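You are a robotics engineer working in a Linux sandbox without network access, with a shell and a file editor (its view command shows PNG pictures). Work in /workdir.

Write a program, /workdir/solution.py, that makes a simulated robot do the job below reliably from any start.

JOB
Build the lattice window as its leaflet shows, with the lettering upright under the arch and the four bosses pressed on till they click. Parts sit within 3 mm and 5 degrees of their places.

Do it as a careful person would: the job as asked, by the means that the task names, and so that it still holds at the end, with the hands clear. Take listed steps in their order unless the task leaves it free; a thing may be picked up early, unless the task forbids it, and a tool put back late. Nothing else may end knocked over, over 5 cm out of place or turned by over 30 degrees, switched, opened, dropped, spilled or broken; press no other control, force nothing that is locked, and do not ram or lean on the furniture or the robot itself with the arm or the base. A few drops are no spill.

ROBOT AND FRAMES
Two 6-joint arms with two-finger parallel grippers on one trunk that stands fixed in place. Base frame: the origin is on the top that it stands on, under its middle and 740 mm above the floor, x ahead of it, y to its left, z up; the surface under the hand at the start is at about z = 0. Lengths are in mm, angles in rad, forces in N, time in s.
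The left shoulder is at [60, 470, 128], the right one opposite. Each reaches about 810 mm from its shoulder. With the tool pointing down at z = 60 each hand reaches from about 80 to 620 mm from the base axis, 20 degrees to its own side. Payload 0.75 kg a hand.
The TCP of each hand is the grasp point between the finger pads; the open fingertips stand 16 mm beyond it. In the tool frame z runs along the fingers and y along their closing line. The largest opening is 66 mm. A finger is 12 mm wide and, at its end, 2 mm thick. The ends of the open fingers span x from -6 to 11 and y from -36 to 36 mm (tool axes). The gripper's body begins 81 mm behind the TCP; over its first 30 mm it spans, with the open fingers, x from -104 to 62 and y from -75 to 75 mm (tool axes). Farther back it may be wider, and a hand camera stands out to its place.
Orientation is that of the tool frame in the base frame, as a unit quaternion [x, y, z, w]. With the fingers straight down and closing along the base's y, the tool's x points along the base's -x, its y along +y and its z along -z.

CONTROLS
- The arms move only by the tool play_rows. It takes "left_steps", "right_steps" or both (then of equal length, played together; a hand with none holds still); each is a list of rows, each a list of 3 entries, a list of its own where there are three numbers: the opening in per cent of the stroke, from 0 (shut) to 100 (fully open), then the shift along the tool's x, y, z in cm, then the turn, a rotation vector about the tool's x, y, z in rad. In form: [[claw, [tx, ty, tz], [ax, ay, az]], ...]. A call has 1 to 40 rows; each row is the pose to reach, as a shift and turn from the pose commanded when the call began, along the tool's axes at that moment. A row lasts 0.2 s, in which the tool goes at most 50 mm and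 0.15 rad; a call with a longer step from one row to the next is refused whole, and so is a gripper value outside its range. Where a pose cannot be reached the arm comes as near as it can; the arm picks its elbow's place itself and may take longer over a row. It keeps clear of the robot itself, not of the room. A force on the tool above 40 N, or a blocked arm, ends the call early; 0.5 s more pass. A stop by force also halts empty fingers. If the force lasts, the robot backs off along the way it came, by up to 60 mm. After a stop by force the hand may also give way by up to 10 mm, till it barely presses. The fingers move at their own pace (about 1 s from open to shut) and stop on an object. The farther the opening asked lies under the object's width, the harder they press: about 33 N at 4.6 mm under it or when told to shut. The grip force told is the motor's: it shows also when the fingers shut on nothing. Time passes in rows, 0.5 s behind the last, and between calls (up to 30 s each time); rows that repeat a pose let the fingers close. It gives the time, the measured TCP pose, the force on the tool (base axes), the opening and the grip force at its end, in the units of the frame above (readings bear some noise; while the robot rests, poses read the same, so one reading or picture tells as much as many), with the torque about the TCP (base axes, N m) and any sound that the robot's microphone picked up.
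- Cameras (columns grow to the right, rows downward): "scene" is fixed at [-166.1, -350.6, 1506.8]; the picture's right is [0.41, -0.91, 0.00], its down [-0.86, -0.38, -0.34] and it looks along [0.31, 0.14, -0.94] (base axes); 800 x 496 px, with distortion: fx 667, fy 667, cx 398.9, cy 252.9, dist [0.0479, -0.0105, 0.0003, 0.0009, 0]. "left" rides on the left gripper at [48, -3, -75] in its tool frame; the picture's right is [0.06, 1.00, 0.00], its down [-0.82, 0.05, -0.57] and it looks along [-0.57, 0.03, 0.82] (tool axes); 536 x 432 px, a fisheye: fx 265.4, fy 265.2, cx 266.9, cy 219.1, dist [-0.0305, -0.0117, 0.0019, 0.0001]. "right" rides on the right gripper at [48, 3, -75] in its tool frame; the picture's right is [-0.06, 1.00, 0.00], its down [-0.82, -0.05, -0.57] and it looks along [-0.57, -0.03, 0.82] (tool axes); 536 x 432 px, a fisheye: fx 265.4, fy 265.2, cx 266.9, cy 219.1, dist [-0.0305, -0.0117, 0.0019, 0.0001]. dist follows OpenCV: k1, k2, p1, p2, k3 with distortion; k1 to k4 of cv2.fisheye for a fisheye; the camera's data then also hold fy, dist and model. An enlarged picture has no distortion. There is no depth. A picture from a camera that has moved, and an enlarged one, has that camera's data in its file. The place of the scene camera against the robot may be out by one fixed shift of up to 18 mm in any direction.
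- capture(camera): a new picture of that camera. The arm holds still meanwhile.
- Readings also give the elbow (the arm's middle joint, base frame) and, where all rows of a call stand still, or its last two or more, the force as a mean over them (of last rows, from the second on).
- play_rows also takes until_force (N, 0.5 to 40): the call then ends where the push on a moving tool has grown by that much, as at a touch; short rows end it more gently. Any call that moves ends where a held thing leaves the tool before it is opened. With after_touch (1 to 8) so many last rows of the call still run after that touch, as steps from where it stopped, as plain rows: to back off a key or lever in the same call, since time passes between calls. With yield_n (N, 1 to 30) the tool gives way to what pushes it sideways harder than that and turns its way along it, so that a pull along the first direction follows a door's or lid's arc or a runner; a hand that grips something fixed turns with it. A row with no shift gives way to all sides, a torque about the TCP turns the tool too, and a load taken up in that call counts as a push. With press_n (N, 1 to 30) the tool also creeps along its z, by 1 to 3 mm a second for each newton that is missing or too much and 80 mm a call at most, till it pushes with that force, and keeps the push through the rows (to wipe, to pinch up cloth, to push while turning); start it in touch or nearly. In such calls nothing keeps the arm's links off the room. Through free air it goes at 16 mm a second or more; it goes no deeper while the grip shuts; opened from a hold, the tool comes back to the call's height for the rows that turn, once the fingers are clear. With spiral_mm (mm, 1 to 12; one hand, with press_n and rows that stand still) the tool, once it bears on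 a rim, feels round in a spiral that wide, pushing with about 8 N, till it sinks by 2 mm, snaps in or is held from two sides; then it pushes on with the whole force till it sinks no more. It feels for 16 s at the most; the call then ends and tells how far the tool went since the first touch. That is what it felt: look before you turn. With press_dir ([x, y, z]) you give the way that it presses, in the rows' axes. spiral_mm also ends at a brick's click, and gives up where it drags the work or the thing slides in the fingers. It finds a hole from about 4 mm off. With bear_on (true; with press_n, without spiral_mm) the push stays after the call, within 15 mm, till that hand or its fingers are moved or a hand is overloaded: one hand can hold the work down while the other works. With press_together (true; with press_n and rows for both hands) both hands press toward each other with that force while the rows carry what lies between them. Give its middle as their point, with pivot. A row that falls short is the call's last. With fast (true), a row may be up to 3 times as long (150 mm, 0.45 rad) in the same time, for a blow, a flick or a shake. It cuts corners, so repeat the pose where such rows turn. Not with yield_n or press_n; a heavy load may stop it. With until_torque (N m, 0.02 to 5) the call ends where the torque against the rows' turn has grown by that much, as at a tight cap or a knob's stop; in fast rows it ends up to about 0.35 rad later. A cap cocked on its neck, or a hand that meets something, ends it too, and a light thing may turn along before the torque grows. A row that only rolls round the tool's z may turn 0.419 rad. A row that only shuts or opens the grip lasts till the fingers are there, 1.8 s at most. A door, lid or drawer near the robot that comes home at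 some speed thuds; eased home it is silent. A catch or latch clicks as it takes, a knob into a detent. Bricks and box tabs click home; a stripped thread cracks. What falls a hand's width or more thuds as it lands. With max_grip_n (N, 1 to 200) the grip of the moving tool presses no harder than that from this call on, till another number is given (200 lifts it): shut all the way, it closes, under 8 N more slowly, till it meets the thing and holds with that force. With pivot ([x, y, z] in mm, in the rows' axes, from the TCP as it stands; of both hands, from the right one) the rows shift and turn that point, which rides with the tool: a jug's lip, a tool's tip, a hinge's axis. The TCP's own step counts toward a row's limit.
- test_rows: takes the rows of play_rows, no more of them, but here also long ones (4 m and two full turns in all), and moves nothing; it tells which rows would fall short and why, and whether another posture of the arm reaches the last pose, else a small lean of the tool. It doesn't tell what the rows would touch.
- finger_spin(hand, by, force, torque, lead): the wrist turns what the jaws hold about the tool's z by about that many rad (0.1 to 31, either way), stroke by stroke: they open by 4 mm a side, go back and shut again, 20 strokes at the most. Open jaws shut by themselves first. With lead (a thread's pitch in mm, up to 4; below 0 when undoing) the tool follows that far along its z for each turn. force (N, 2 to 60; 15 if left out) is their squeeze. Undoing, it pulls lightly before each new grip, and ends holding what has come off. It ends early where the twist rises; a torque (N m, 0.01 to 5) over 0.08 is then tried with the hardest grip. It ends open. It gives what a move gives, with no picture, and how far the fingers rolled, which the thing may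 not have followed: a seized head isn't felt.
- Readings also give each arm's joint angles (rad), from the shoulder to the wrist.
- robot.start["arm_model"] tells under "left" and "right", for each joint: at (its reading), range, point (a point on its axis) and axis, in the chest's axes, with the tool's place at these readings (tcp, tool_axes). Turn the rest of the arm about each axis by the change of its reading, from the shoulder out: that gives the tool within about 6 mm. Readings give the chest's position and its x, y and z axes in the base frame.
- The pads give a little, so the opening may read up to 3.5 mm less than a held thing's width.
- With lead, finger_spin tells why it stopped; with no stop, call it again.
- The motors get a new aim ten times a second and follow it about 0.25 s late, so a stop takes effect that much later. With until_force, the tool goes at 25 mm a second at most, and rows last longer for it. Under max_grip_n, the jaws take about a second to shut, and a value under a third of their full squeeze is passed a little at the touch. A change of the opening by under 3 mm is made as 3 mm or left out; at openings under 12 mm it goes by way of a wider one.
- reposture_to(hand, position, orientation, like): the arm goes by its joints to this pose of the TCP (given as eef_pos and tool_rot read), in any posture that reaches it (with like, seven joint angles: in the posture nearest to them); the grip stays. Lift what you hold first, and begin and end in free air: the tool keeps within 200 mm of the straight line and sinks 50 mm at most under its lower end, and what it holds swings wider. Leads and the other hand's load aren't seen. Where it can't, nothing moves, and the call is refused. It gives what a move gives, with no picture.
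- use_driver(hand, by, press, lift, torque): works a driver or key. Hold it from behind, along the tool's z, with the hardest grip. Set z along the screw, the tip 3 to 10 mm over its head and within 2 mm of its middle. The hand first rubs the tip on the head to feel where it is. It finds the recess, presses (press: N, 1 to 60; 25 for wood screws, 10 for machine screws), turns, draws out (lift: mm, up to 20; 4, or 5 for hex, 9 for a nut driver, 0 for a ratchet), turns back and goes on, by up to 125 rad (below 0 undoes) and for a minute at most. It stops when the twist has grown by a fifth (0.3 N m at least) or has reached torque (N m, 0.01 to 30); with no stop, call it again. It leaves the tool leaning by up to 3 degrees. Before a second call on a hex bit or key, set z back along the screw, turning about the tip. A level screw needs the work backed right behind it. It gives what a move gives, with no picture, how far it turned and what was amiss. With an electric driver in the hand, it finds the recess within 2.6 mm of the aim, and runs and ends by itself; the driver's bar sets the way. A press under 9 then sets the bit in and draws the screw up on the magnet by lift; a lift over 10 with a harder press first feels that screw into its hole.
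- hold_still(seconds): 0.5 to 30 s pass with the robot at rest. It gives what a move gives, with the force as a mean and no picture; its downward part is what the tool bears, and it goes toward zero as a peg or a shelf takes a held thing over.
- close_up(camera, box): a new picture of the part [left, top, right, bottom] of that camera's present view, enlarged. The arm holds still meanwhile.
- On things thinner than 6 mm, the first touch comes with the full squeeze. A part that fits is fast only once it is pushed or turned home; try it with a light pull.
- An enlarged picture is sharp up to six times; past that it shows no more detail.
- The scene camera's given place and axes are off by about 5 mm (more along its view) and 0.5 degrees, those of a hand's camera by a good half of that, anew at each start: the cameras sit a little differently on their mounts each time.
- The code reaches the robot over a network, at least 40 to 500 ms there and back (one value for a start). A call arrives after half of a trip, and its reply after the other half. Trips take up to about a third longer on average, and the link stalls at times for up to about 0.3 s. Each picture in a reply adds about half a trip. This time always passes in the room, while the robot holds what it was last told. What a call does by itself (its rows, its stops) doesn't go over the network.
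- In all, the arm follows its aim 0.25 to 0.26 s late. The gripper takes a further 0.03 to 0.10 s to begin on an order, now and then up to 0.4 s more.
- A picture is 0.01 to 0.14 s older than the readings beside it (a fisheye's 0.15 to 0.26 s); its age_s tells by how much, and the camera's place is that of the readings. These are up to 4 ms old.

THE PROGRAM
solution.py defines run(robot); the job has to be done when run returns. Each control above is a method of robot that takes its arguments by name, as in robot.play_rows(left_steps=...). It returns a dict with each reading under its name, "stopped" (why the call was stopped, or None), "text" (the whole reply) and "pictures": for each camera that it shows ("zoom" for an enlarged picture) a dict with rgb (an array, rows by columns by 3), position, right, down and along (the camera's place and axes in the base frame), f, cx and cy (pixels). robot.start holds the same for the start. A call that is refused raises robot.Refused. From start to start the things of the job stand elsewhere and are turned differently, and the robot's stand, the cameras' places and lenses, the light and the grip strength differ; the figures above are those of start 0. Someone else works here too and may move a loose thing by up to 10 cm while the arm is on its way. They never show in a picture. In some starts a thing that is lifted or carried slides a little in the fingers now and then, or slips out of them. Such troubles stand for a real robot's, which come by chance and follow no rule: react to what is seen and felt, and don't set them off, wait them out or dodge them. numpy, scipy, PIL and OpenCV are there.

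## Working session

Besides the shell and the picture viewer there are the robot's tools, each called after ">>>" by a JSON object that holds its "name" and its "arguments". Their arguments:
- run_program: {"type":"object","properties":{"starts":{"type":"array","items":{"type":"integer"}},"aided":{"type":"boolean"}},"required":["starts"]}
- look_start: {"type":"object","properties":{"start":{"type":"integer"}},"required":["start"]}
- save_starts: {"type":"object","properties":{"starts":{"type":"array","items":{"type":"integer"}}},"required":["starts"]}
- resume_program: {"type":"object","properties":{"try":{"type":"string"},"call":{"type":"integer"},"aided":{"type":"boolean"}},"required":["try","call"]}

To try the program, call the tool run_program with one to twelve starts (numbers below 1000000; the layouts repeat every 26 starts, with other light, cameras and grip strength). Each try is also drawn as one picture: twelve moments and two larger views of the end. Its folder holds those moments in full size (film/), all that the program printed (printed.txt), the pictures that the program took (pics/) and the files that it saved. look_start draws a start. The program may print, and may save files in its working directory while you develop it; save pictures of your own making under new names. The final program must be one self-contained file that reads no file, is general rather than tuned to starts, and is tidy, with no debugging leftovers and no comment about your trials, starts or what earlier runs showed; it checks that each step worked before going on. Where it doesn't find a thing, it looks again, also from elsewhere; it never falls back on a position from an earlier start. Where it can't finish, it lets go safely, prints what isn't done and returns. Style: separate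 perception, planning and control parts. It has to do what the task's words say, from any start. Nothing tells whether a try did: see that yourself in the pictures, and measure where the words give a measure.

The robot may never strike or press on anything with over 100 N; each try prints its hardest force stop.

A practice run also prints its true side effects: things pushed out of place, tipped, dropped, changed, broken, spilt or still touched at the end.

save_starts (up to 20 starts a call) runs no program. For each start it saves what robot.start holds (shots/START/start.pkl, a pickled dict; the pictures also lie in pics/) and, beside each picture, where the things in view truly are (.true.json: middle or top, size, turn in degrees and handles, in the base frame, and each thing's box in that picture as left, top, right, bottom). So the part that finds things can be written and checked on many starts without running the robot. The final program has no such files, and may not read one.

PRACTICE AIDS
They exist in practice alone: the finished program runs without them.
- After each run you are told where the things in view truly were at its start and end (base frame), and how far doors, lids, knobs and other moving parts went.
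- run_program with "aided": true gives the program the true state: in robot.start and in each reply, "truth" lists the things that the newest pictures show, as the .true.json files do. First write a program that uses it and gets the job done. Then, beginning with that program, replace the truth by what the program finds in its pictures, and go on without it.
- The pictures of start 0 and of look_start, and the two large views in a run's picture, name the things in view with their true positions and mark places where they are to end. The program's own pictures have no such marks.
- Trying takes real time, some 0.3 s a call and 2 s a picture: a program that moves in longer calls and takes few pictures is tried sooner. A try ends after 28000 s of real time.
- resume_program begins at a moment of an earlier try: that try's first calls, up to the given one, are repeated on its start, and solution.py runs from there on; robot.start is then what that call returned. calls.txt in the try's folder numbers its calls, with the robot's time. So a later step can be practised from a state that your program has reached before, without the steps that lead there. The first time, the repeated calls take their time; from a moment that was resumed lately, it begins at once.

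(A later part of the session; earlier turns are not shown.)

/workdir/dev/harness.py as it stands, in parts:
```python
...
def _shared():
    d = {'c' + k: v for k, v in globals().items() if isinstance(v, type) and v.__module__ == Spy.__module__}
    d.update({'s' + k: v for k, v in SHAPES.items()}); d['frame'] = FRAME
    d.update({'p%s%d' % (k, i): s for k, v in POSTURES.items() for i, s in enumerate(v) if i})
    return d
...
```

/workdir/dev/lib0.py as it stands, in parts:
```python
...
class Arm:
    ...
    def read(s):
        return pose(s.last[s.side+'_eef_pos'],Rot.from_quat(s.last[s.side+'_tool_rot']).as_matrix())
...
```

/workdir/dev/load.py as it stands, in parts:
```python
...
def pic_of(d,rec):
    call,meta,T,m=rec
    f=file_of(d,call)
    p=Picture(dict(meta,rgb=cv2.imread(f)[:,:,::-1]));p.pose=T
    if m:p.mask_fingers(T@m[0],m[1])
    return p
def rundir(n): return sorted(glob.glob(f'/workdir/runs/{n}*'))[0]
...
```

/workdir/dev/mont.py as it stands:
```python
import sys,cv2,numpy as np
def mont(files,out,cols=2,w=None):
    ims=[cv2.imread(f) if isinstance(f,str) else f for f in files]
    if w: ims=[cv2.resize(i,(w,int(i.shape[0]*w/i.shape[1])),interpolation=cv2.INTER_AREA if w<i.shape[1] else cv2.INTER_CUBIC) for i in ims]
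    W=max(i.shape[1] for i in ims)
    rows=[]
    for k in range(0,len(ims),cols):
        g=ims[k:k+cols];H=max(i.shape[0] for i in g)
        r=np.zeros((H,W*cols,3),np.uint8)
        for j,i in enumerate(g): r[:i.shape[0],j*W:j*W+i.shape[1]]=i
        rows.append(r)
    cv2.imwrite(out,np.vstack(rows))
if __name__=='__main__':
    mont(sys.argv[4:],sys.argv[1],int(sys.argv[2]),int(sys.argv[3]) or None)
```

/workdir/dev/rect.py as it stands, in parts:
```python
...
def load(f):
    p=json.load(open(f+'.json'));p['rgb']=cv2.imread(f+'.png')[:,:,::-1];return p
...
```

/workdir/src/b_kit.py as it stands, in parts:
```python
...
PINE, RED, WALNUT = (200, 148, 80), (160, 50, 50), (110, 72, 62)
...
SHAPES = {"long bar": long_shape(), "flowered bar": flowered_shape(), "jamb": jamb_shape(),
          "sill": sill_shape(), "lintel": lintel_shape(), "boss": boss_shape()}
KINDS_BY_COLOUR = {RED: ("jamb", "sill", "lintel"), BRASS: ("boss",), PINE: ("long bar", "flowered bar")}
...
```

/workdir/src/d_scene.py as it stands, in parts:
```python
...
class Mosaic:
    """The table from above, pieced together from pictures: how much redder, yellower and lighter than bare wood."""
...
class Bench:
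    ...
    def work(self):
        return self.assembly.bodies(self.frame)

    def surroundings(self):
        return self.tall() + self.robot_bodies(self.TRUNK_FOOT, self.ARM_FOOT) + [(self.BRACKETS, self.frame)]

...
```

View /workdir/dev/a.jpg

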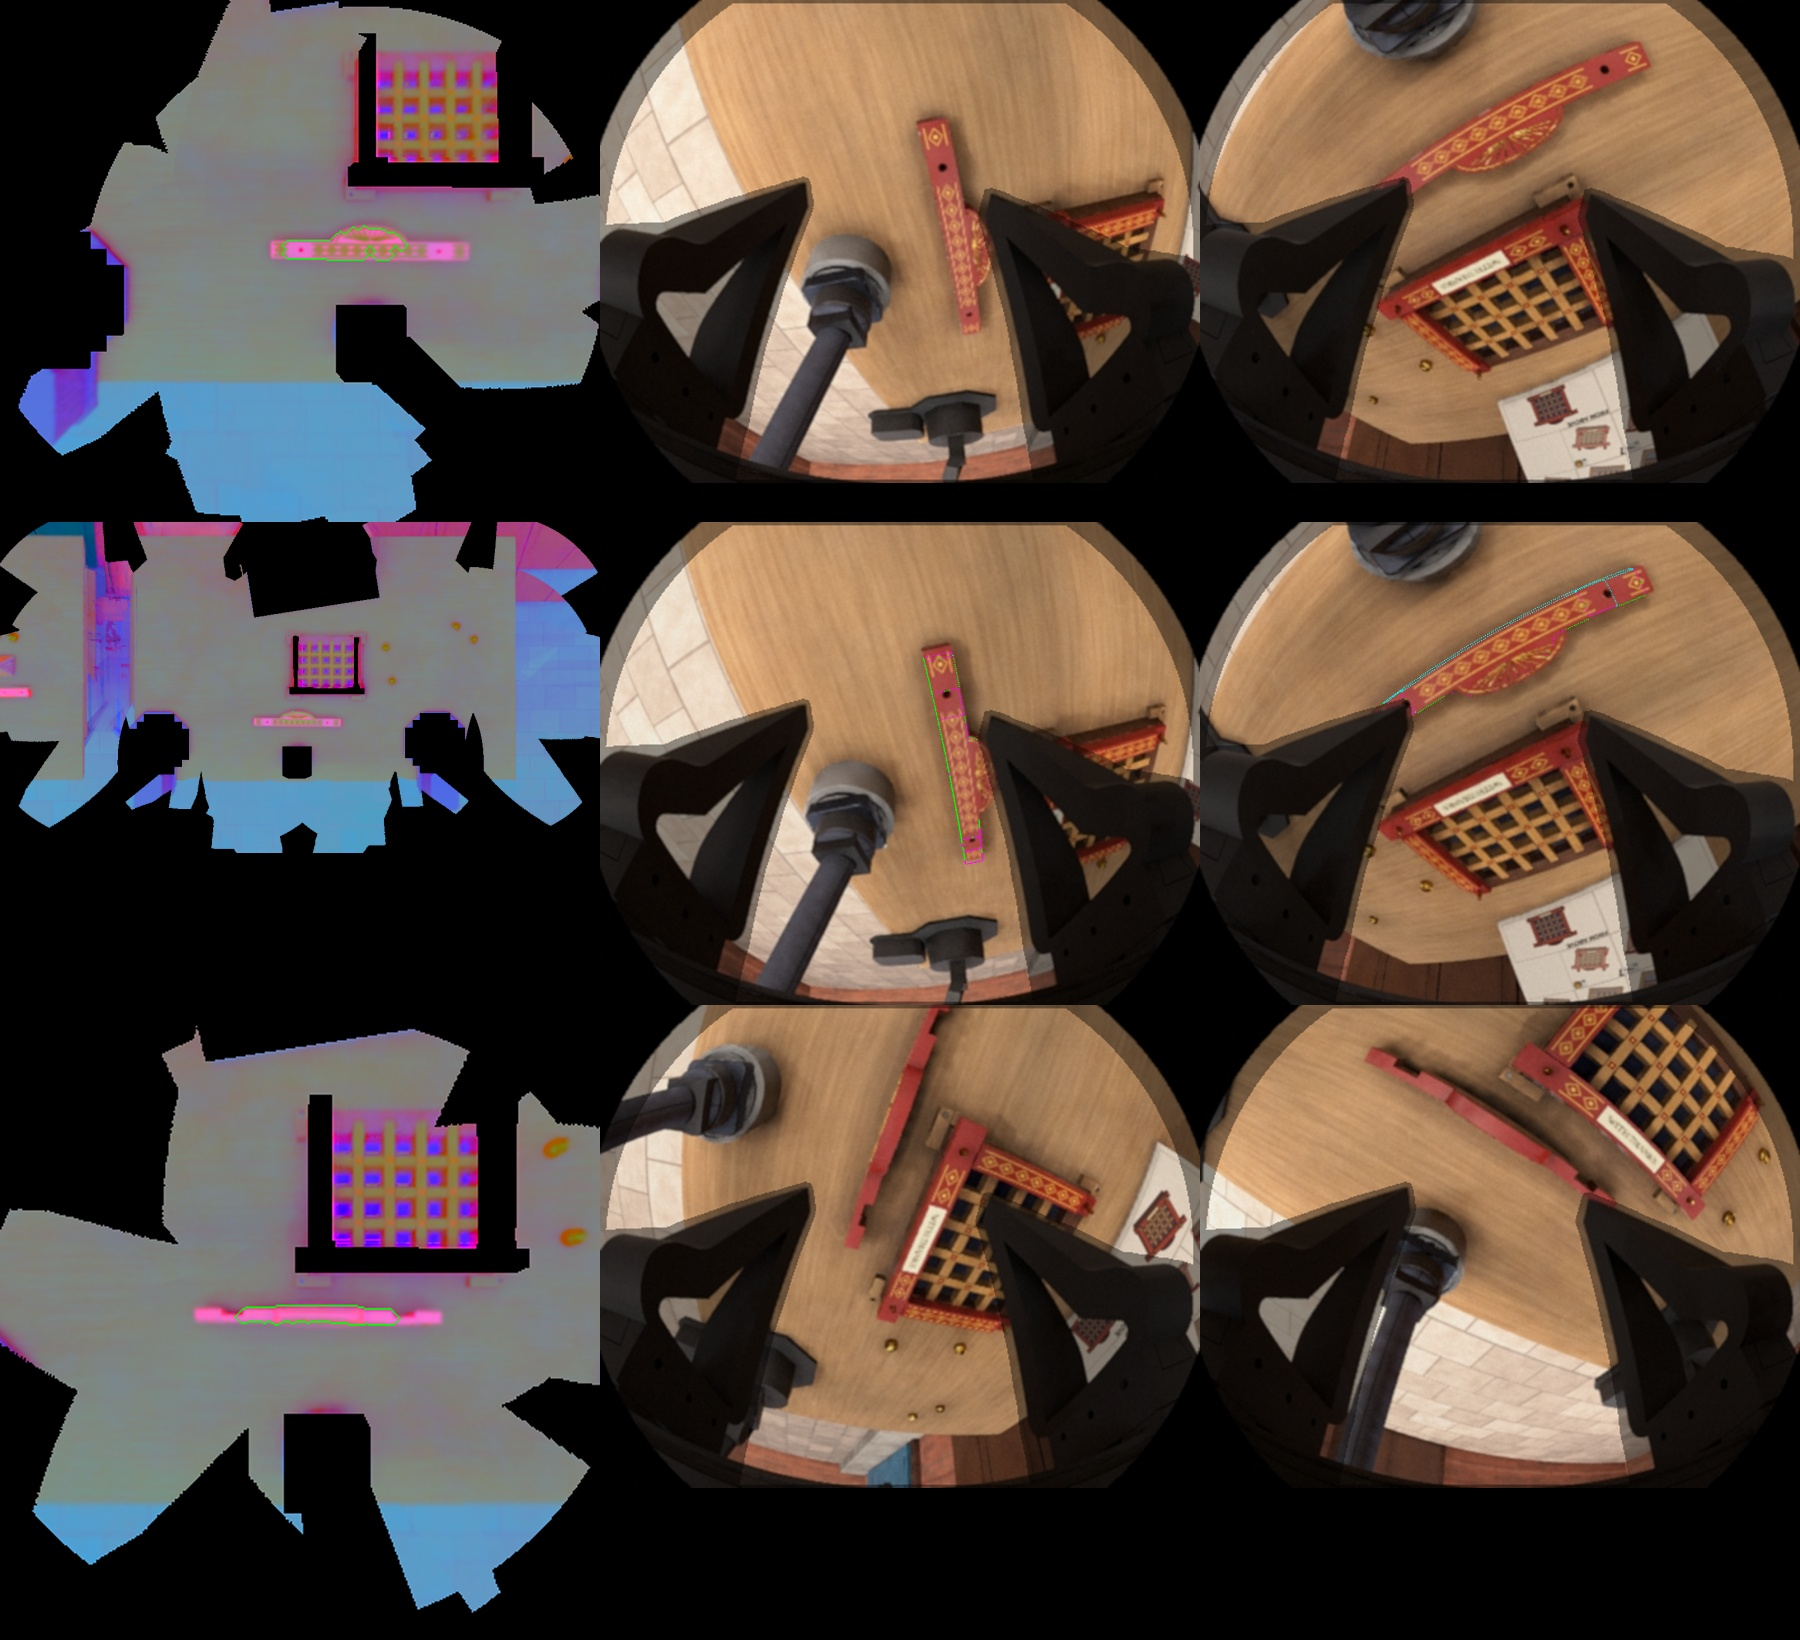

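```bash
cd /workdir && cat src/f_plan.py
```

```text
def sweep(chain, start, goal, step):
    """Tool poses that ease from start to goal, swinging round the arm's base without tipping the hand."""
    ends = [chain.inverse(T) for T in (start, goal)]
    swing = (ends[1] - ends[0])[[0, 5]] @ (chain.axes[0, 2], -chain.axes[5] @ chain.hand[:3, 2])
    turn = swing + wrap(heading_of(goal) - heading_of(start) - swing)
    tip = rotvec(start[:3, :3].T @ rot(-turn * UP) @ goal[:3, :3])
    a, b = (np.array([np.hypot(x, y), np.arctan2(y, x), z])
            for x, y, z in (start[:3, 3] - chain.shoulder, goal[:3, 3] - chain.shoulder))
    length = max(norm((b - a) * (1, max(a[0], b[0]), 1)), 300 * np.hypot(turn, norm(tip)))
    count = int(np.ceil(length / step)) + (3 if length > 3 * step else 1)
    speeds = np.minimum(np.minimum(np.arange(count) + 2, count - np.arange(count)), 4)
    tools = []
    for share in np.cumsum(speeds) / speeds.sum():
        radius, bearing, z = a + share * (b - a)
        tools.append(pose(chain.shoulder + (radius * np.cos(bearing), radius * np.sin(bearing), z),
                          rot(share * turn * UP) @ start[:3, :3] @ rot(share * tip)))
    return [chain.within_reach(tool) for tool in tools]


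def finger_points(opening):
    return np.array([(x, side * (opening / 2 + y), TIP[2] - rise) for side in (-1, 1) for rise in (0, 12, 24, 38, 56)
                     for x in (-3 - 0.22 * rise, 9 + 0.25 * rise) for y in (0, 2 + 0.24 * rise)])


BODY_POINTS = np.array([(x, side * y, z) for side in (-1, 1) for z in (-78, -125)
                        for x, y in ((62, 20), (40, 50), (25, 75), (-25, 75), (-60, 40), (-104, 25))]
                       + [(x, y, -240) for x, y in rectangle(35, 35)], float)


def underside_points(shape):
    (x0, y0, _), (x1, y1, _) = shape.low, shape.high
    return np.array([(x, y, 2) for x in np.linspace(x0, x1, 2 + int((x1 - x0) / 12)) for y in (y0, y1)])


class Obstacles:
    """The hulls of bodies, to measure how far points keep off them."""

    def __init__(self, bodies):
        inverse = np.array([inv(T) for shape, T in bodies for _ in shape.hull])
        boxes = np.vstack([shape.hull for shape, _ in bodies])
        self.axes = inverse[:, :3, :3].reshape(-1, 3).T
        self.offset, self.half = inverse[:, :3, 3] - boxes.mean(2), np.ptp(boxes, axis=2) / 2

    def clearance(self, points, dimensions=3):
        """The least distance, below zero inside a hull; in two dimensions, as seen from above."""
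        beyond = (abs((points @ self.axes).reshape(len(points), -1, 3) + self.offset) - self.half)[..., :dimensions]
        deepest = beyond.max(2).min()
        return deepest if deepest < 0 else norm(np.maximum(beyond, 0)).min()


def plan_route(chain, start, goal, height, points, obstacles):
    """Waypoints for the tool, at this height or above, on which the points that ride with it keep clear."""
    up, over = (shifted(T, max(0.0, height - T[2, 3]) * UP) for T in (start, goal))
    routes = [[up, over]]
    for radius, share in itertools.product((330, 400, 270), (0.5, 0.0, 1.0)):
        between = up[:3, 3] + share * (over[:3, 3] - up[:3, 3])
        spot = chain.shoulder * (1, 1, 0) + radius * unit((between - chain.shoulder) * (1, 1, 0)) + between * UP
        routes.append([up, pose(spot, up[:3, :3]), pose(spot, over[:3, :3]), over])
    enough = min(25, *(obstacles.clearance(apply(T, points)) - 2 for T in (up, over)))
    best, widest = None, -np.inf
    for route in routes:
        tools = [T for a, b in zip(route, route[1:]) for T in sweep(chain, a, b, 30)]
        if any(chain.joints_for(T) is None for T in tools):
            continue
        room = min(obstacles.clearance(apply(T, points)) for T in tools)
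        if room > widest:
            best, widest = route + [goal], room
        if room >= enough:
            break
    return best


@dataclass
class Grip:
    """A way to hold a part: the tool's pose in the part's axes, and the width between the pads."""
    tool: np.ndarray
    width: float
    cost: float


@dataclass
class Move:
    """One arm takes a part to a goal: to a seat, to where the other arm then takes it, or to a spot on the table."""
    cost: float
    side: str = None
    part: Part = None
    grip: Grip = None
    goal: np.ndarray = None
    seat: int = None
    then: "Move" = None


ANY_HEADING = np.arange(16) * np.pi / 8

# The ways to stand the shut fingertips on a boss. A leaning hand would push sideways and jam it on its pin.
PRESSES = [Grip(hand_pose(HEIGHT * UP, heading, lean), 0, 80 * lean ** 2)
           for heading in ANY_HEADING for lean in (0, 0.1, 0.2)]


# The places along each kind of part at which the fingers may take it, and what each costs.
HOLDS = {"long bar": {0: 0, 38: 1.5, 76: 7}, "flowered bar": {19: 0, 55: 3}, "jamb": {0: 0, 25: 1, 50: 4},
         "sill": {0: 0, 25: 1, 50: 4}, "lintel": {0: 0, 63: 5}, "boss": {0: 0}}
# How far the hand may lean back to seat a part, or just to fetch it out of a corner, and what that costs.
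SEATING_LEANS = {0: 0, 0.15: 0.35, 0.28: 1.2, 0.4: 2.4}
LEANS = {**SEATING_LEANS, 0.55: 4.5, -0.2: 2.5, -0.4: 3.5, -0.55: 4.5}


def section(shape, x):
    """The middle and the width of a shape across its length, at this place along it."""
    (body, T), = shape.bodies(np.eye(4))
    across = [apply(T, corner)[1] for box in body.boxes if box[0, 0] < x < box[0, 1]
              for corner in itertools.product(*box)]
    return (min(across) + max(across)) / 2, np.ptp(across) + 0.3


def grips_of(part, leans=LEANS):
    headings, above, weight = (ANY_HEADING, 3.2, 1.7) if part.kind == "boss" else ((0, np.pi), 4.5, 1)
    grips = []
    for along, cost in HOLDS[part.kind].items():
        for x in sorted({-along, along}):
            y, width = section(part.shape, x)
            grips += [Grip(hand_pose((x, y, above + 4 * abs(lean)), heading, lean), width, cost + weight * leans[lean])
                      for heading in headings for lean in leans]
    if part.kind == "boss" and part.quarters:
        middle = apply(part.shape.place, 4.5 * UP)
        grips = [replace(grip, cost=grip.cost + 3 + 30 * grip.tool[1, 1] ** 2 / part.quarters ** 2) for grip in grips]
        grips += [Grip(hand_pose(middle, -np.pi / 2, -lean) @ pose(4 * UP), 22, lean) for lean in (0.1, 0.4, 0.7)]
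    return grips


def stances_of(part, roll):
    """The poses of a part over a spot, when it is rolled back this far towards upright and touches the table."""
    shape = part.shape
    rolled = Tipped(shape.upright, shape.angle - roll).place @ inv(shape.place) if roll else np.eye(4)
    return [turn @ rolled for turn in turns_of(part.kind)]


def turns_of(kind):
    """The turns about its upright axis after which a part looks the same."""
    count = {"boss": 16, "sill": 1, "lintel": 1}.get(kind, 2)
    return [flat(0, 0, 0, 2 * np.pi * k / count) for k in range(count)]


class Planner:
    """Chooses which arm takes which part where, and by which grip."""

    HANDOVER_COST = 5.0
    CRAMPED = 12.0
    # How far the hand rolls a boss between its fingers, with their tips on the table.
    BOSS_ROLL = 1.11

    def __init__(self, bench, chains):
        self.bench, self.chains = bench, chains
        self.failures = []

    def avoid(self, side, tool):
        """Notes that work at this pose went wrong, so that other grips come first."""
        self.failures.append((side, tool))

    def strain(self, side, tool):
        """How awkward it is for an arm to work at this pose."""
        chain = self.chains[side]
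        radius = norm((tool[:3, 3] - chain.shoulder)[:2])
        low = chain.joints_for(tool, 0.1) if radius < 750 else None
        if low is None or chain.joints_for(shifted(tool, 75 * UP), 0.03) is None:
            return np.inf
        bend = low[2] - chain.limits[2, 0]
        failures = sum(hand == side and norm(tool[:3, 3] - T[:3, 3]) + 60 * np.linalg.norm((tool - T)[:3, :3]) < 18
                       for hand, T in self.failures)
        stretch = 12 * max(0, 0.9 - bend) ** 2 + 40 * max(0, 0.6 - low[4]) ** 2
        return stretch + (max(0, 240 - radius) / 40) ** 3 + 0.03 * low[5] ** 2 + 0.3 * low[3] ** 4 + 3 * failures

    def rated(self, side, grips, T, obstacles):
        """The best of these grips with the part at T, their cost raised by how awkward and cramped they are there."""
        rated = []
        for grip in grips:
            tool = T @ grip.tool
            cost = self.strain(side, tool)
            if np.isfinite(cost):
                fingers = obstacles.clearance(apply(tool, finger_points(grip.width + 8)))
                body = obstacles.clearance(apply(tool, BODY_POINTS))
                cost += max(0, 3 - fingers) ** 2 + 0.02 * max(0, 10 - fingers) + (max(0, 25 - body) / 11) ** 4
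                rated.append(replace(grip, cost=grip.cost + cost))
        return sorted(rated, key=cost_of)[:24]

    def takings(self, side, part, start, grips=None):
        grips = grips_of(part) if grips is None else grips
        return self.rated(side, grips, start, Obstacles(self.bench.bodies(but=part)))

    def carry(self, side, part, takings, goals):
        """The cheapest move of one arm that takes the part in one of these ways to one of the goals."""
        obstacles = Obstacles(self.bench.bodies(but=part))
        return min((Move(grip.cost, side, part, grip, goal) for goal in goals
                    for grip in self.rated(side, takings, goal, obstacles)), key=cost_of, default=Move(np.inf))

    def to_seat(self, part, start, seat):
        goals = [self.bench.frame @ SEATS[part.kind][seat] @ turn for turn in turns_of(part.kind)]
        grips = grips_of(part, SEATING_LEANS)
        moves = (self.carry(side, part, self.takings(side, part, start, grips), goals) for side in SIDES)
        return replace(min(moves, key=cost_of), seat=seat)

    def free_spots(self, part, places):
        """The poses at these places where the part has room and leaves room for the window, with their cost."""
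        window = [(SHAPES[kind], self.bench.frame @ SEATS[kind][0]) for kind in ("sill", "lintel")]
        obstacles = Obstacles(self.bench.bodies(but=part) + (window if part.kind == "boss" else []))
        points, spots = underside_points(part.shape), []
        yaws = [0] if part.kind == "boss" else np.pi / 2 + np.array([0, -0.3, 0.3, -0.7, 0.7, np.pi / 2])
        halves = (0, np.pi) if len(turns_of(part.kind)) == 1 else (0,)
        for (x, y, detour), yaw, half in itertools.product(places, yaws, halves):
            T = flat(x, y, 0, yaw + half)
            room = min(obstacles.clearance(apply(T, points), 2), self.bench.outline.depth(apply(T, points)).min() - 15)
            room -= 18 * bool(part.quarters and part.kind == "boss")
            if room > 7:
                spots.append(((max(0, 25 - room) / 10) ** 2, detour, T))
        spots.sort(key=lambda spot: spot[0] + spot[1])
        return [(cost, T) for cost, _, T in spots]

    def handover(self, part, seat):
        """The move that lays the part between the arms, from where one of them can take it on to its seat."""
        middle, best = np.mean(self.bench.shoulders, 0), Move(np.inf)
        places = [(middle[0] + 90 + x, middle[1] + y, abs(y) / 40 + max(x / 500, -1 - x / 20))
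                  for x in range(-80, 261, 10) for y in range(-120, 121, 20)]
        takings = {side: self.takings(side, part, part.pose) for side in SIDES}
        least = self.HANDOVER_COST + min((grip.cost for side in SIDES for grip in takings[side]), default=np.inf)
        for k, (cost, spot) in enumerate(self.free_spots(part, places)[:120]):
            if k >= 12 and best.cost <= least + k / 5:
                break
            goals = [spot @ turn for turn in turns_of(part.kind)]
            first = min((self.carry(side, part, takings[side], goals) for side in SIDES), key=cost_of)
            so_far = self.HANDOVER_COST + cost + first.cost
            if so_far < best.cost:
                best = min(best, replace(first, cost=so_far + self.to_seat(part, spot, seat).cost), key=cost_of)
        return best

    def aside(self, part, sides=SIDES, grips=None, roll=0.0):
        """The move that lays the part on a free spot nearby or, with a roll, sets it on its edge there."""
        stances, best = stances_of(part, roll), Move(np.inf)
        grips = [grip for grip in grips or grips_of(part) if apply(stances[0] @ grip.tool, BODY_POINTS)[:, 2].min() > 5]
        for side in sides:
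            takings = self.takings(side, part, part.pose, grips)[:8]
            if not takings or takings[0].cost > best.cost:
                continue
            ring = [self.chains[side].shoulder + rot(bearing * UP) @ (radius, 0, 0)
                    for radius in range(260, 501, 40) for bearing in np.arange(-2, 2, 45 / radius)]
            spots = self.free_spots(part, [(x, y, norm((x, y) - part.pose[:2, 3]) / 150) for x, y, _ in ring])
            for k, (cost, spot) in enumerate(spots[:200]):
                if best.cost < takings[0].cost + k / 10:
                    break
                move = self.carry(side, part, takings, [spot @ stance for stance in stances])
                best = min(best, replace(move, cost=move.cost + cost), key=cost_of)
        return best

    def turn_over(self, part):
        """The move that holds a tipped part out between the arms, for the other hand to take it from the side."""
        middle, best = np.mean(self.bench.shoulders, 0), Move(np.inf)
        for (giver, taker, yaw), ahead in itertools.product(((*SIDES, 0), (*SIDES[::-1], np.pi)), (190, 150, 230)):
            meeting = flat(middle[0] + ahead, middle[1], 90, yaw) @ pose(axes=rot((-np.pi / 4, 0, 0)))
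            first = self.carry(giver, part, self.takings(giver, part, part.pose), [meeting])
            if first.cost < best.cost:
                turned = replace(part, pose=meeting).turned_back()
                grips = [grip for grip in grips_of(turned) if abs(apply(grip.tool - first.grip.tool, TIP)[0]) > 30]
                for grip in self.rated(taker, grips, turned.pose, Obstacles(self.bench.fixtures()))[:1]:
                    move = replace(first, cost=first.cost + grip.cost, then=Move(grip.cost, taker, turned, grip))
                    best = min(best, move, key=cost_of)
        return best

    def put_right(self, part):
        """The move that takes a fallen part to the bare table, and turns it towards upright if there is room."""
        if part.quarters:
            move = self.aside(part, roll=self.BOSS_ROLL) if part.kind == "boss" else self.turn_over(part)
            if move.cost < self.CRAMPED:
                return move
        return self.aside(part)

    def press(self, boss, side):
        """The way to press a boss home; with the arm on this side, unless the other does it much better."""
        moves = [self.carry(hand, boss, self.takings(hand, boss, boss.pose, PRESSES), [boss.pose]) for hand in SIDES]
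        return min(moves, key=lambda move: move.cost + (move.side != side))

    def buried_by(self, move):
        """The loose parts that the fingers would no longer get at once this part overhangs the frame."""
        before, after = Obstacles(self.bench.work()), Obstacles([(move.part.shape, move.goal)])
        return [part for part in self.bench.loose if part is not move.part
                and after.clearance(part.footprint(), 2) < min(10, before.clearance(part.footprint(), 2) - 3)]

    def next_move(self, kind):
        """Shares the parts of this kind out among the empty seats, and gives the easiest of those moves.

        Parts that lie on top of others or have tipped over are put right first.
        """
        for part in sorted(self.bench.loose, key=lambda part: -part.pose[2, 3]):
            if part.perched or part.quarters:
                move = self.put_right(part)
                if move.grip is not None:
                    return move
        parts, seats = [part for part in self.bench.stock(kind) if not part.quarters], self.bench.empty[kind]
        if not parts:
            return None
        moves = [[self.to_seat(part, part.pose, seat) for seat in seats] for part in parts]
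        table = np.minimum([[move.cost for move in row] for row in moves], 2 * self.HANDOVER_COST)
        for i, j in sorted(zip(*linear_sum_assignment(table)), key=table.__getitem__):
            move = moves[i][j]
            if move.cost > self.HANDOVER_COST:
                move = min(move, self.handover(parts[i], seats[j]), key=cost_of)
            if np.isfinite(move.cost):
                first = (self.aside(part) for part in self.buried_by(move) if move.seat is not None)
                return next((aside for aside in first if np.isfinite(aside.cost)), move)
        return None


def cost_of(move):
    return move.cost
```

```bash
cd /workdir && cat dev/drop.py; cat dev/load.py; for d in runs/*/; do n=$(ls $d/own 2>/dev/null | grep -c stock); [ $n -gt 0 ] && echo -n "$(basename $d):$n "; done; du -sh runs; df -h . | tail -1
```

```text
# ---- deliberate drops, to test the recovery (development only) ----
DROP = dict(rng=None, load=None, left=-1, chance=0.55, last=None)
_send2 = Arm.send
def send2(s, c):
    if DROP['rng'] is None: DROP['rng'] = np.random.default_rng(int(abs(s.joints[0]) * 1e6) + SEED)
    rng = DROP['rng']
    if s.load and s.load is not DROP['load']:
        p = s.load.part
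        DROP['load'] = s.load
        ok = not (p.quarters or p.perched) and rng.random() < CHANCE[p.kind] * (0.5 if DROP['last'] else 1)
        DROP['left'] = rng.choice([0, 1, 2, 3], p=[.1, .25, .55, .1]) if ok else -1
        if not (p.quarters or p.perched): DROP['last'] = ok
    if s.load:
        DROP['left'] -= 1
        if DROP['left'] == -1:
            k = int(rng.integers(min(3, len(c)), len(c) + 1))
            rows = s.rows(c[:k])
            for r in rows[s.side + '_steps'][-3:]: r[0] = float(min(100, 100 * (s.width + 8) / OPEN))
            s.robot.play_rows(**rows); s.command = c[k - 1]; s.aim = s.chain.inverse(s.command) - s.present_lead()
            note('DROP', s.load.part.kind, k, len(c))
            for _ in range(2): _send2(s, [s.command] * 4)
            note('STILL HELD')
            return _send2(s, c[k - 1:])
    return _send2(s, c)
Arm.send = send2
SEED = 0
CHANCE = {'long bar': .5, 'flowered bar': .6, 'jamb': .6, 'sill': .7, 'lintel': .7, 'boss': .8}
import sys,glob,pickle,time,json,os
sys.path.insert(0,'/workdir/dev')
from mont import mont
for f in sorted(glob.glob('/workdir/src/*.py'))+['/workdir/dev/harness.py']: exec(compile(open(f).read(),f,'exec'))
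np.set_printoptions(precision=2,suppress=True,linewidth=220)
def draw(pic,items,scale=2,others=()):
    im=cv2.resize(np.clip(pic.rgb*(0.6+0.4*pic.usable[...,None]),0,255).astype(np.uint8)[:,:,::-1],None,fx=scale,fy=scale,interpolation=cv2.INTER_CUBIC)
    for i,(sh,T) in enumerate(items):
        p=EdgeProbe(pic,sh,T,list(others)+[b for j,b in enumerate(items) if j!=i],4)
        if not p.count:continue
        m,t=p.match(np.zeros(p.count),1.)
        for o,tt,w in zip(p.origin,t,p.weight):
            c=(0,255,0) if tt>.45 else (255,0,255)
            if w<.2:c=(255,255,0)
            x,y=np.rint((o+.5)*scale-.5).astype(int);im[y:y+2,x:x+2]=c
    return im
def truth_of(s):
    th={}
    for f in glob.glob(f'/workdir/shots/{s}/pics/*.true.json'):
        for t in json.load(open(f))['things']: th[(t['name'],tuple(t['centre']))]=t
    return list(th.values())
class Fake:
    Refused=KeyError
    def __init__(s,n): s.start=pickle.load(open(f'/workdir/shots/{n}/start.pkl','rb'));s.start['truth']=truth_of(n)
def shp(n): return FRAME if n=='frame' else SHAPES[n]
def pic_of(d,rec):
    call,meta,T,m=rec
    f=file_of(d,call)
    p=Picture(dict(meta,rgb=cv2.imread(f)[:,:,::-1]));p.pose=T
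    if m:p.mask_fingers(T@m[0],m[1])
    return p
def rundir(n): return sorted(glob.glob(f'/workdir/runs/{n}*'))[0]
def file_of(d,call): return f'{d}/own/{call}.png'
if os.path.exists('/workdir/dev/a.jpg'): os.remove('/workdir/dev/a.jpg')
020_start36:8 021_start3:75 021_start33:8 021_start5:35 021_start8:33 022_start5:18 023_start5:9 024_start5:6 025_start37:1 025_start38:1 025_start39:3 025_start40:3 025_start41:3 025_start42:5 025_start43:1 025_start44:1 027_start38:13 027_start41:4 027_start45:1 027_start46:7 027_start47:10 027_start48:6 027_start49:1 027_start51:3 028_start45:3 028_start47:15 028_start49:1 028_start51:1 3.2G	runs
/dev/vda        252G  4.7G   77G   6% /
```

```bash
cd /workdir && for d in runs/01[2-9]* runs/02[5-8]*; do if [ -f $d/notes.txt ]; then grep -H "SLIP\|MISHAP" $d/notes.txt | sed 's/runs.//; s/.notes.txt//' | awk '/SLIP/{s=$0; next} {print (s? s " | ":$1 " ") $3,$4,$5,$6,$7,$8,$9; s=""}' | head -8; fi; done | cut -c1-130; cat dev/harness.py | head -120
```

```text
012_start26:145 the long bar is not where it
012_start26:350 the right arm was stopped: stopped in
012_start26:469 the right arm was stopped: stopped in
012_start31:277 the fingers do not get down beside
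012_start50:298 the fingers do not get down beside
013_start26:128 the right arm was stopped: stopped in
013_start26:151 the long bar is not where it
013_start26:201 the long bar is not where it
013_start26:220 the long bar is not where it
013_start26:264 the long bar is not where it
013_start26:277 the long bar is not where it
013_start26:292 the long bar is not where it
013_start26:308 the long bar is not where it
013_start32:274 the left arm was stopped: stopped in
015_start26:152 the long bar is not where it
015_start26:168 the boss is not where it was
015_start26:252 the boss is not where it was
015_start26:262 the long bar is not where it
015_start26:272 the boss is not where it was
015_start26:282 the boss is not where it was
015_start26:293 the boss is not where it was
015_start26:305 the boss is not where it was
016_start26:160 the long bar is not where it
017_start26:227 the left arm was stopped: stopped in
019_start27:514 the boss is not where it was
019_start28:132 the long bar is not where it
019_start29:263 the flowered bar is not where it
019_start30:409 the jamb is not where it was
019_start30:630 the fingers do not get down beside
019_start33:122 SLIP [209.7 334. 68.2] | the flowered bar slipped out of the
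019_start33:214 something lies under the flowered bar 
019_start33:361 something lies under the flowered bar 
019_start33:392 SLIP [ 385.4 -333.7 65.6] | the long bar slipped out of the
019_start33:418 something lies under the flowered bar 
019_start33:478 the left arm was stopped: stopped in
019_start33:563 SLIP [ 419.7 -334.3 64.8] | the long bar slipped out of the
019_start33:587 something lies under the flowered bar 
019_start36:161 the long bar is not where it
019_start36:326 SLIP [ 337.1 -190.8 22.7] | the flowered bar slipped out of the
019_start36:511 SLIP [ 343.8 -372.9 23. ] | the jamb slipped out of the fingers
019_start36:832 SLIP [ 359.3 -119.3 64.8] | the boss slipped out of the fingers
019_start36:878 the boss is not where it was
019_start36:900 the boss is not where it was
019_start36:922 the boss is not where it was
019_start36:944 the boss is not where it was
025_start38:236 the long bar does not go in
025_start39:644 the boss does not go in 
025_start40:383 the jamb is not where it was
025_start41:271 the flowered bar is not where it
025_start42:254 the flowered bar is not where it
025_start42:654 the boss does not go in 
027_start38:98 SLIP [100.4 69.1 60.7] | the long bar slipped out of the
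027_start38:133 the long bar is not where it
027_start38:466 SLIP [ 237.1 -264.3 25.7] | the flowered bar slipped out of the
027_start41:111 the long bar is not where it
027_start46:327 SLIP [ 85.5 -100.4 64.4] | the flowered bar slipped out of the
027_start46:496 SLIP [ 555. -445.3 62.8] | the jamb slipped out of the fingers
027_start47:201 the long bar does not go in
027_start47:373 SLIP [226.7 175. 21.2] | the long bar slipped out of the
027_start47:447 SLIP [171.5 257.2 20.9] | the long bar slipped out of the
027_start48:178 the long bar is not where it
027_start48:805 the fingers do not get down beside
027_start51:206 the long bar does not go in
028_start45:152 the long bar is not where it
028_start47:622 SLIP [ 405. -246.8 22. ] | the boss slipped out of the fingers
028_start47:678 SLIP [135.1 9.3 65. ] | the lintel slipped out of the fingers


# ---- development harness ----
import pickle, os, time, io, glob, traceback
np.set_printoptions(precision=1, suppress=True, linewidth=200)
CALLS, LAST, LOG, FITS, TRUTH = [0], [None], [], [], []
OUT = open('notes.txt', 'w') if 'runs' in os.getcwd() else io.StringIO()
def tw(T): return twist_of(T) * [1, 1, 1, 1e3, 1e3, 1e3]
def note(*a):
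    print(CALLS[0], *[f'{x:.2f}' if isinstance(x, (float, np.floating)) else ' '.join(str(x).split()) if isinstance(x, np.ndarray) else x for x in a], file=OUT, flush=True)
class Spy:
    def __init__(s, r): s.r = r; s.start = r.start; s.Refused = r.Refused
    def __getattr__(s, n):
        def call(**k):
            CALLS[0] += 1
            rep = getattr(s.r, n)(**k)
            if n in ('capture', 'close_up'):
                os.makedirs('own', exist_ok=True); TRUTH.append((CALLS[0], rep.get('truth')))
                cv2.imwrite('own/%d.png' % CALLS[0], rep['pictures'][k['camera'] if n == 'capture' else 'zoom']['rgb'][:, :, ::-1], [cv2.IMWRITE_PNG_COMPRESSION, 1])
            else:
                LAST[0] = rep
                odd = [l for l in rep['text'].split('\n') if l and not l.startswith(('time', 'left_', 'right_', 'chest', 'left joints allow', 'right joints allow', 'stops so far'))]
                if odd and n != 'test_rows': note('   TEXT', ' | '.join(odd)[:600])
            return rep
        return call
_send = Arm.send
def send(s, c, **k):
    try: return _send(s, c, **k)
    finally: LOG.append(dict(call=CALLS[0], side=s.side, cmd=s.chain.inverse(s.command), q=s.joints, aim=s.aim, sense=s.sense.copy(), n=len(c), width=s.width, tool=s.tool, force=LAST[0][s.side + '_contact_force'], t=LAST[0]['time']))
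Arm.send = send
_init = Picture.__init__
def init(s, d):
    _init(s, d); s.call = CALLS[0]; s.meta = {k: v for k, v in d.items() if k != 'rgb'}; s.masked = None
Picture.__init__ = init
_mask = Picture.mask_fingers
def mask(s, tool, w): _mask(s, tool, w); s.masked = (inv(s.pose) @ tool, w)
Picture.mask_fingers = mask
def names(bodies):
    bodies = [c for sh, T in bodies for c in sh.bodies(T)]
    N = {id(v): k for k, v in SHAPES.items()}; N[id(FRAME)] = 'frame'
    return [(N[id(sh)], T) for sh, T in bodies if id(sh) in N]
_fit = fit_pose
def fit_pose(pictures, shape, guess, spread, others=(), reaches=(10, 5, 4)):
    f = _fit(pictures, shape, guess, spread, others, reaches)
    FITS.append(dict(pics=[(p.call, p.meta, p.pose, p.masked) for p in pictures], shape=names(shape.bodies(np.eye(4))), guess=guess, spread=spread, others=names(others), reaches=reaches, pose=f.pose, score=f.score))
    return f
KINDS = {'long lattice bar': 'long bar', 'flowered lattice bar': 'flowered bar', 'window jamb': 'jamb', 'window sill': 'sill', 'arched lintel': 'lintel', 'corner boss': 'boss'}
def true_pose(t):
    T = flat(*t['centre'][:2], 0, np.radians(t['yaw']))
    return T @ pose((0, -12, 0)) if 'lintel' in t['name'] else T
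def aid(b):
    for t in b.robot.start['truth']:
        if t['name'] == 'window frame': b.bench.frame = true_pose(t)
        elif t['name'] in KINDS: b.bench.loose.append(Part(KINDS[t['name']], true_pose(t)))
def _shared():
    d = {'c' + k: v for k, v in globals().items() if isinstance(v, type) and v.__module__ == Spy.__module__}
    d.update({'s' + k: v for k, v in SHAPES.items()}); d['frame'] = FRAME
    d.update({'p%s%d' % (k, i): s for k, v in POSTURES.items() for i, s in enumerate(v) if i})
    return d
def checkpoint(b):
    ids = {id(v): k for k, v in _shared().items()}; ids[id(b.robot)] = 'robot'
    class P(pickle.Pickler):
        def persistent_id(s, o): return ids.get(id(o))
    os.makedirs('/workdir/dev/ck', exist_ok=True)
    with open('/workdir/dev/ck/%s.pkl' % key_of(LAST[0]), 'wb') as f: P(f).dump((b, CALLS[0]))
    note('CHECKPOINT t', LAST[0]['time'], 'cpu', time.process_time())
_take = Bench.take_stock
def take(s, pictures, after_mishap):
    if 'runs' in os.getcwd():
        ids = {id(v): k for k, v in _shared().items()}
        class P(pickle.Pickler):
            def persistent_id(s, o): return ids.get(id(o))
        calls = [p.call for p in pictures]
        truth = {(t['name'], tuple(t['centre'])): t for c, ts in TRUTH if c in calls for t in ts or () if t['name'] in KINDS}
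        with open('own/stock%d.pkl' % CALLS[0], 'wb') as f: P(f).dump((s, [(p.call, p.meta, p.pose, p.masked) for p in pictures], after_mishap, list(truth.values())))
        if after_mishap:
            have = [p.pose for p in s.loose] + [T for _, T in s.work()[1:]]
            for t in truth.values():
                if min(norm(T[:3, 3] + 8 * UP - t['centre']) for T in have or [np.eye(4)]) > (29 if 'lintel' in t['name'] else 18): note('  TRUE', t['name'], t['centre'], t['yaw'], 'tilt', t.get('tilt'))
    found = _take(s, pictures, after_mishap)
    if after_mishap: note('  FOUND', [(p.kind, p.quarters, round(float(p.score), 2), p.pose[:3, 3].round().tolist(), round(np.degrees(yaw_of(p.pose)))) for p in found])
    return found
Bench.take_stock = take
def key_of(rep): return '_'.join('%.0f' % v for s in SIDES for v in rep[s + '_eef_pos'])
_checkpoint = checkpoint
def checkpoint(b):
    b.robot.hold_still(seconds=0.5); _checkpoint(b)
_run = run
def run(robot):
    spy = Spy(robot); LAST[0] = robot.start
    try:
        if robot.start['time'] > 0:
            d = _shared(); d['robot'] = spy
            class U(pickle.Unpickler):
                def persistent_load(s, k): return d[k]
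            num = lambda k: np.array(k.split('_'), float)
            near = [f for f in glob.glob('/workdir/dev/ck/*.pkl') if abs(num(os.path.basename(f)[:-4]) - num(key_of(robot.start))).max() < 1.5]
            b, CALLS[0] = U(open(max(near, key=os.path.getmtime), 'rb')).load()
            resumed(b)
        else:
            _run(spy)
    except Exception:
        note(traceback.format_exc()); print('CRASH', traceback.format_exc()[-100:])
    finally:
        pickle.dump((LOG, FITS), open('log.pkl', 'wb'))
def resumed(b):
    try: b.build()
    finally: b.stand_back()
```

```bash
cd /workdir/dev && cat > t9.py <<'E'
exec(open("/workdir/dev/load.py").read())
sh=_shared()
class U(pickle.Unpickler):
    def persistent_load(s,k): return sh[k]
ims=[]
for run,c in [('028_start47',704),('028_start47',781),('028_start47',906),('027_start46',0),('021_start5',-1),('021_start3',-1)]:
    d=rundir(run)
    cs=sorted([int(f.split('stock')[-1][:-4]) for f in glob.glob(d+'/own/stock*')])
    if c<=0: c=cs[c]
    B,recs,am,truth=U(open(f'{d}/own/stock{c}.pkl','rb')).load()
    pics=[pic_of(d,r) for r in recs]
    seated=[(s,T) for s,T in B.work() if any(s is SHAPES[k] for k in KINDS_BY_COLOUR[RED])]
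    m=Mosaic(pics,B.surroundings()+(seated if am else B.work()))
    P=m.plan.points; sel=np.ix_((P[:,0,0]>0)&(P[:,0,0]<640),(abs(P[0,:,1])<640))
    r=m.red-0.5*np.maximum(m.yellow,0)
    im=np.zeros(r.shape+(3,),np.uint8);im[m.seen]=60
    for t,col in ((.1,(255,0,0)),(.18,(0,160,0)),(.25,(0,255,255)),(.35,(0,0,255))): im[r>t]=col
    ims.append(im[sel][::-1,::-1].copy())
mont(ims,'/workdir/dev/a.jpg',2,900)
E
python3 t9.py
```

```text
(no output)
```

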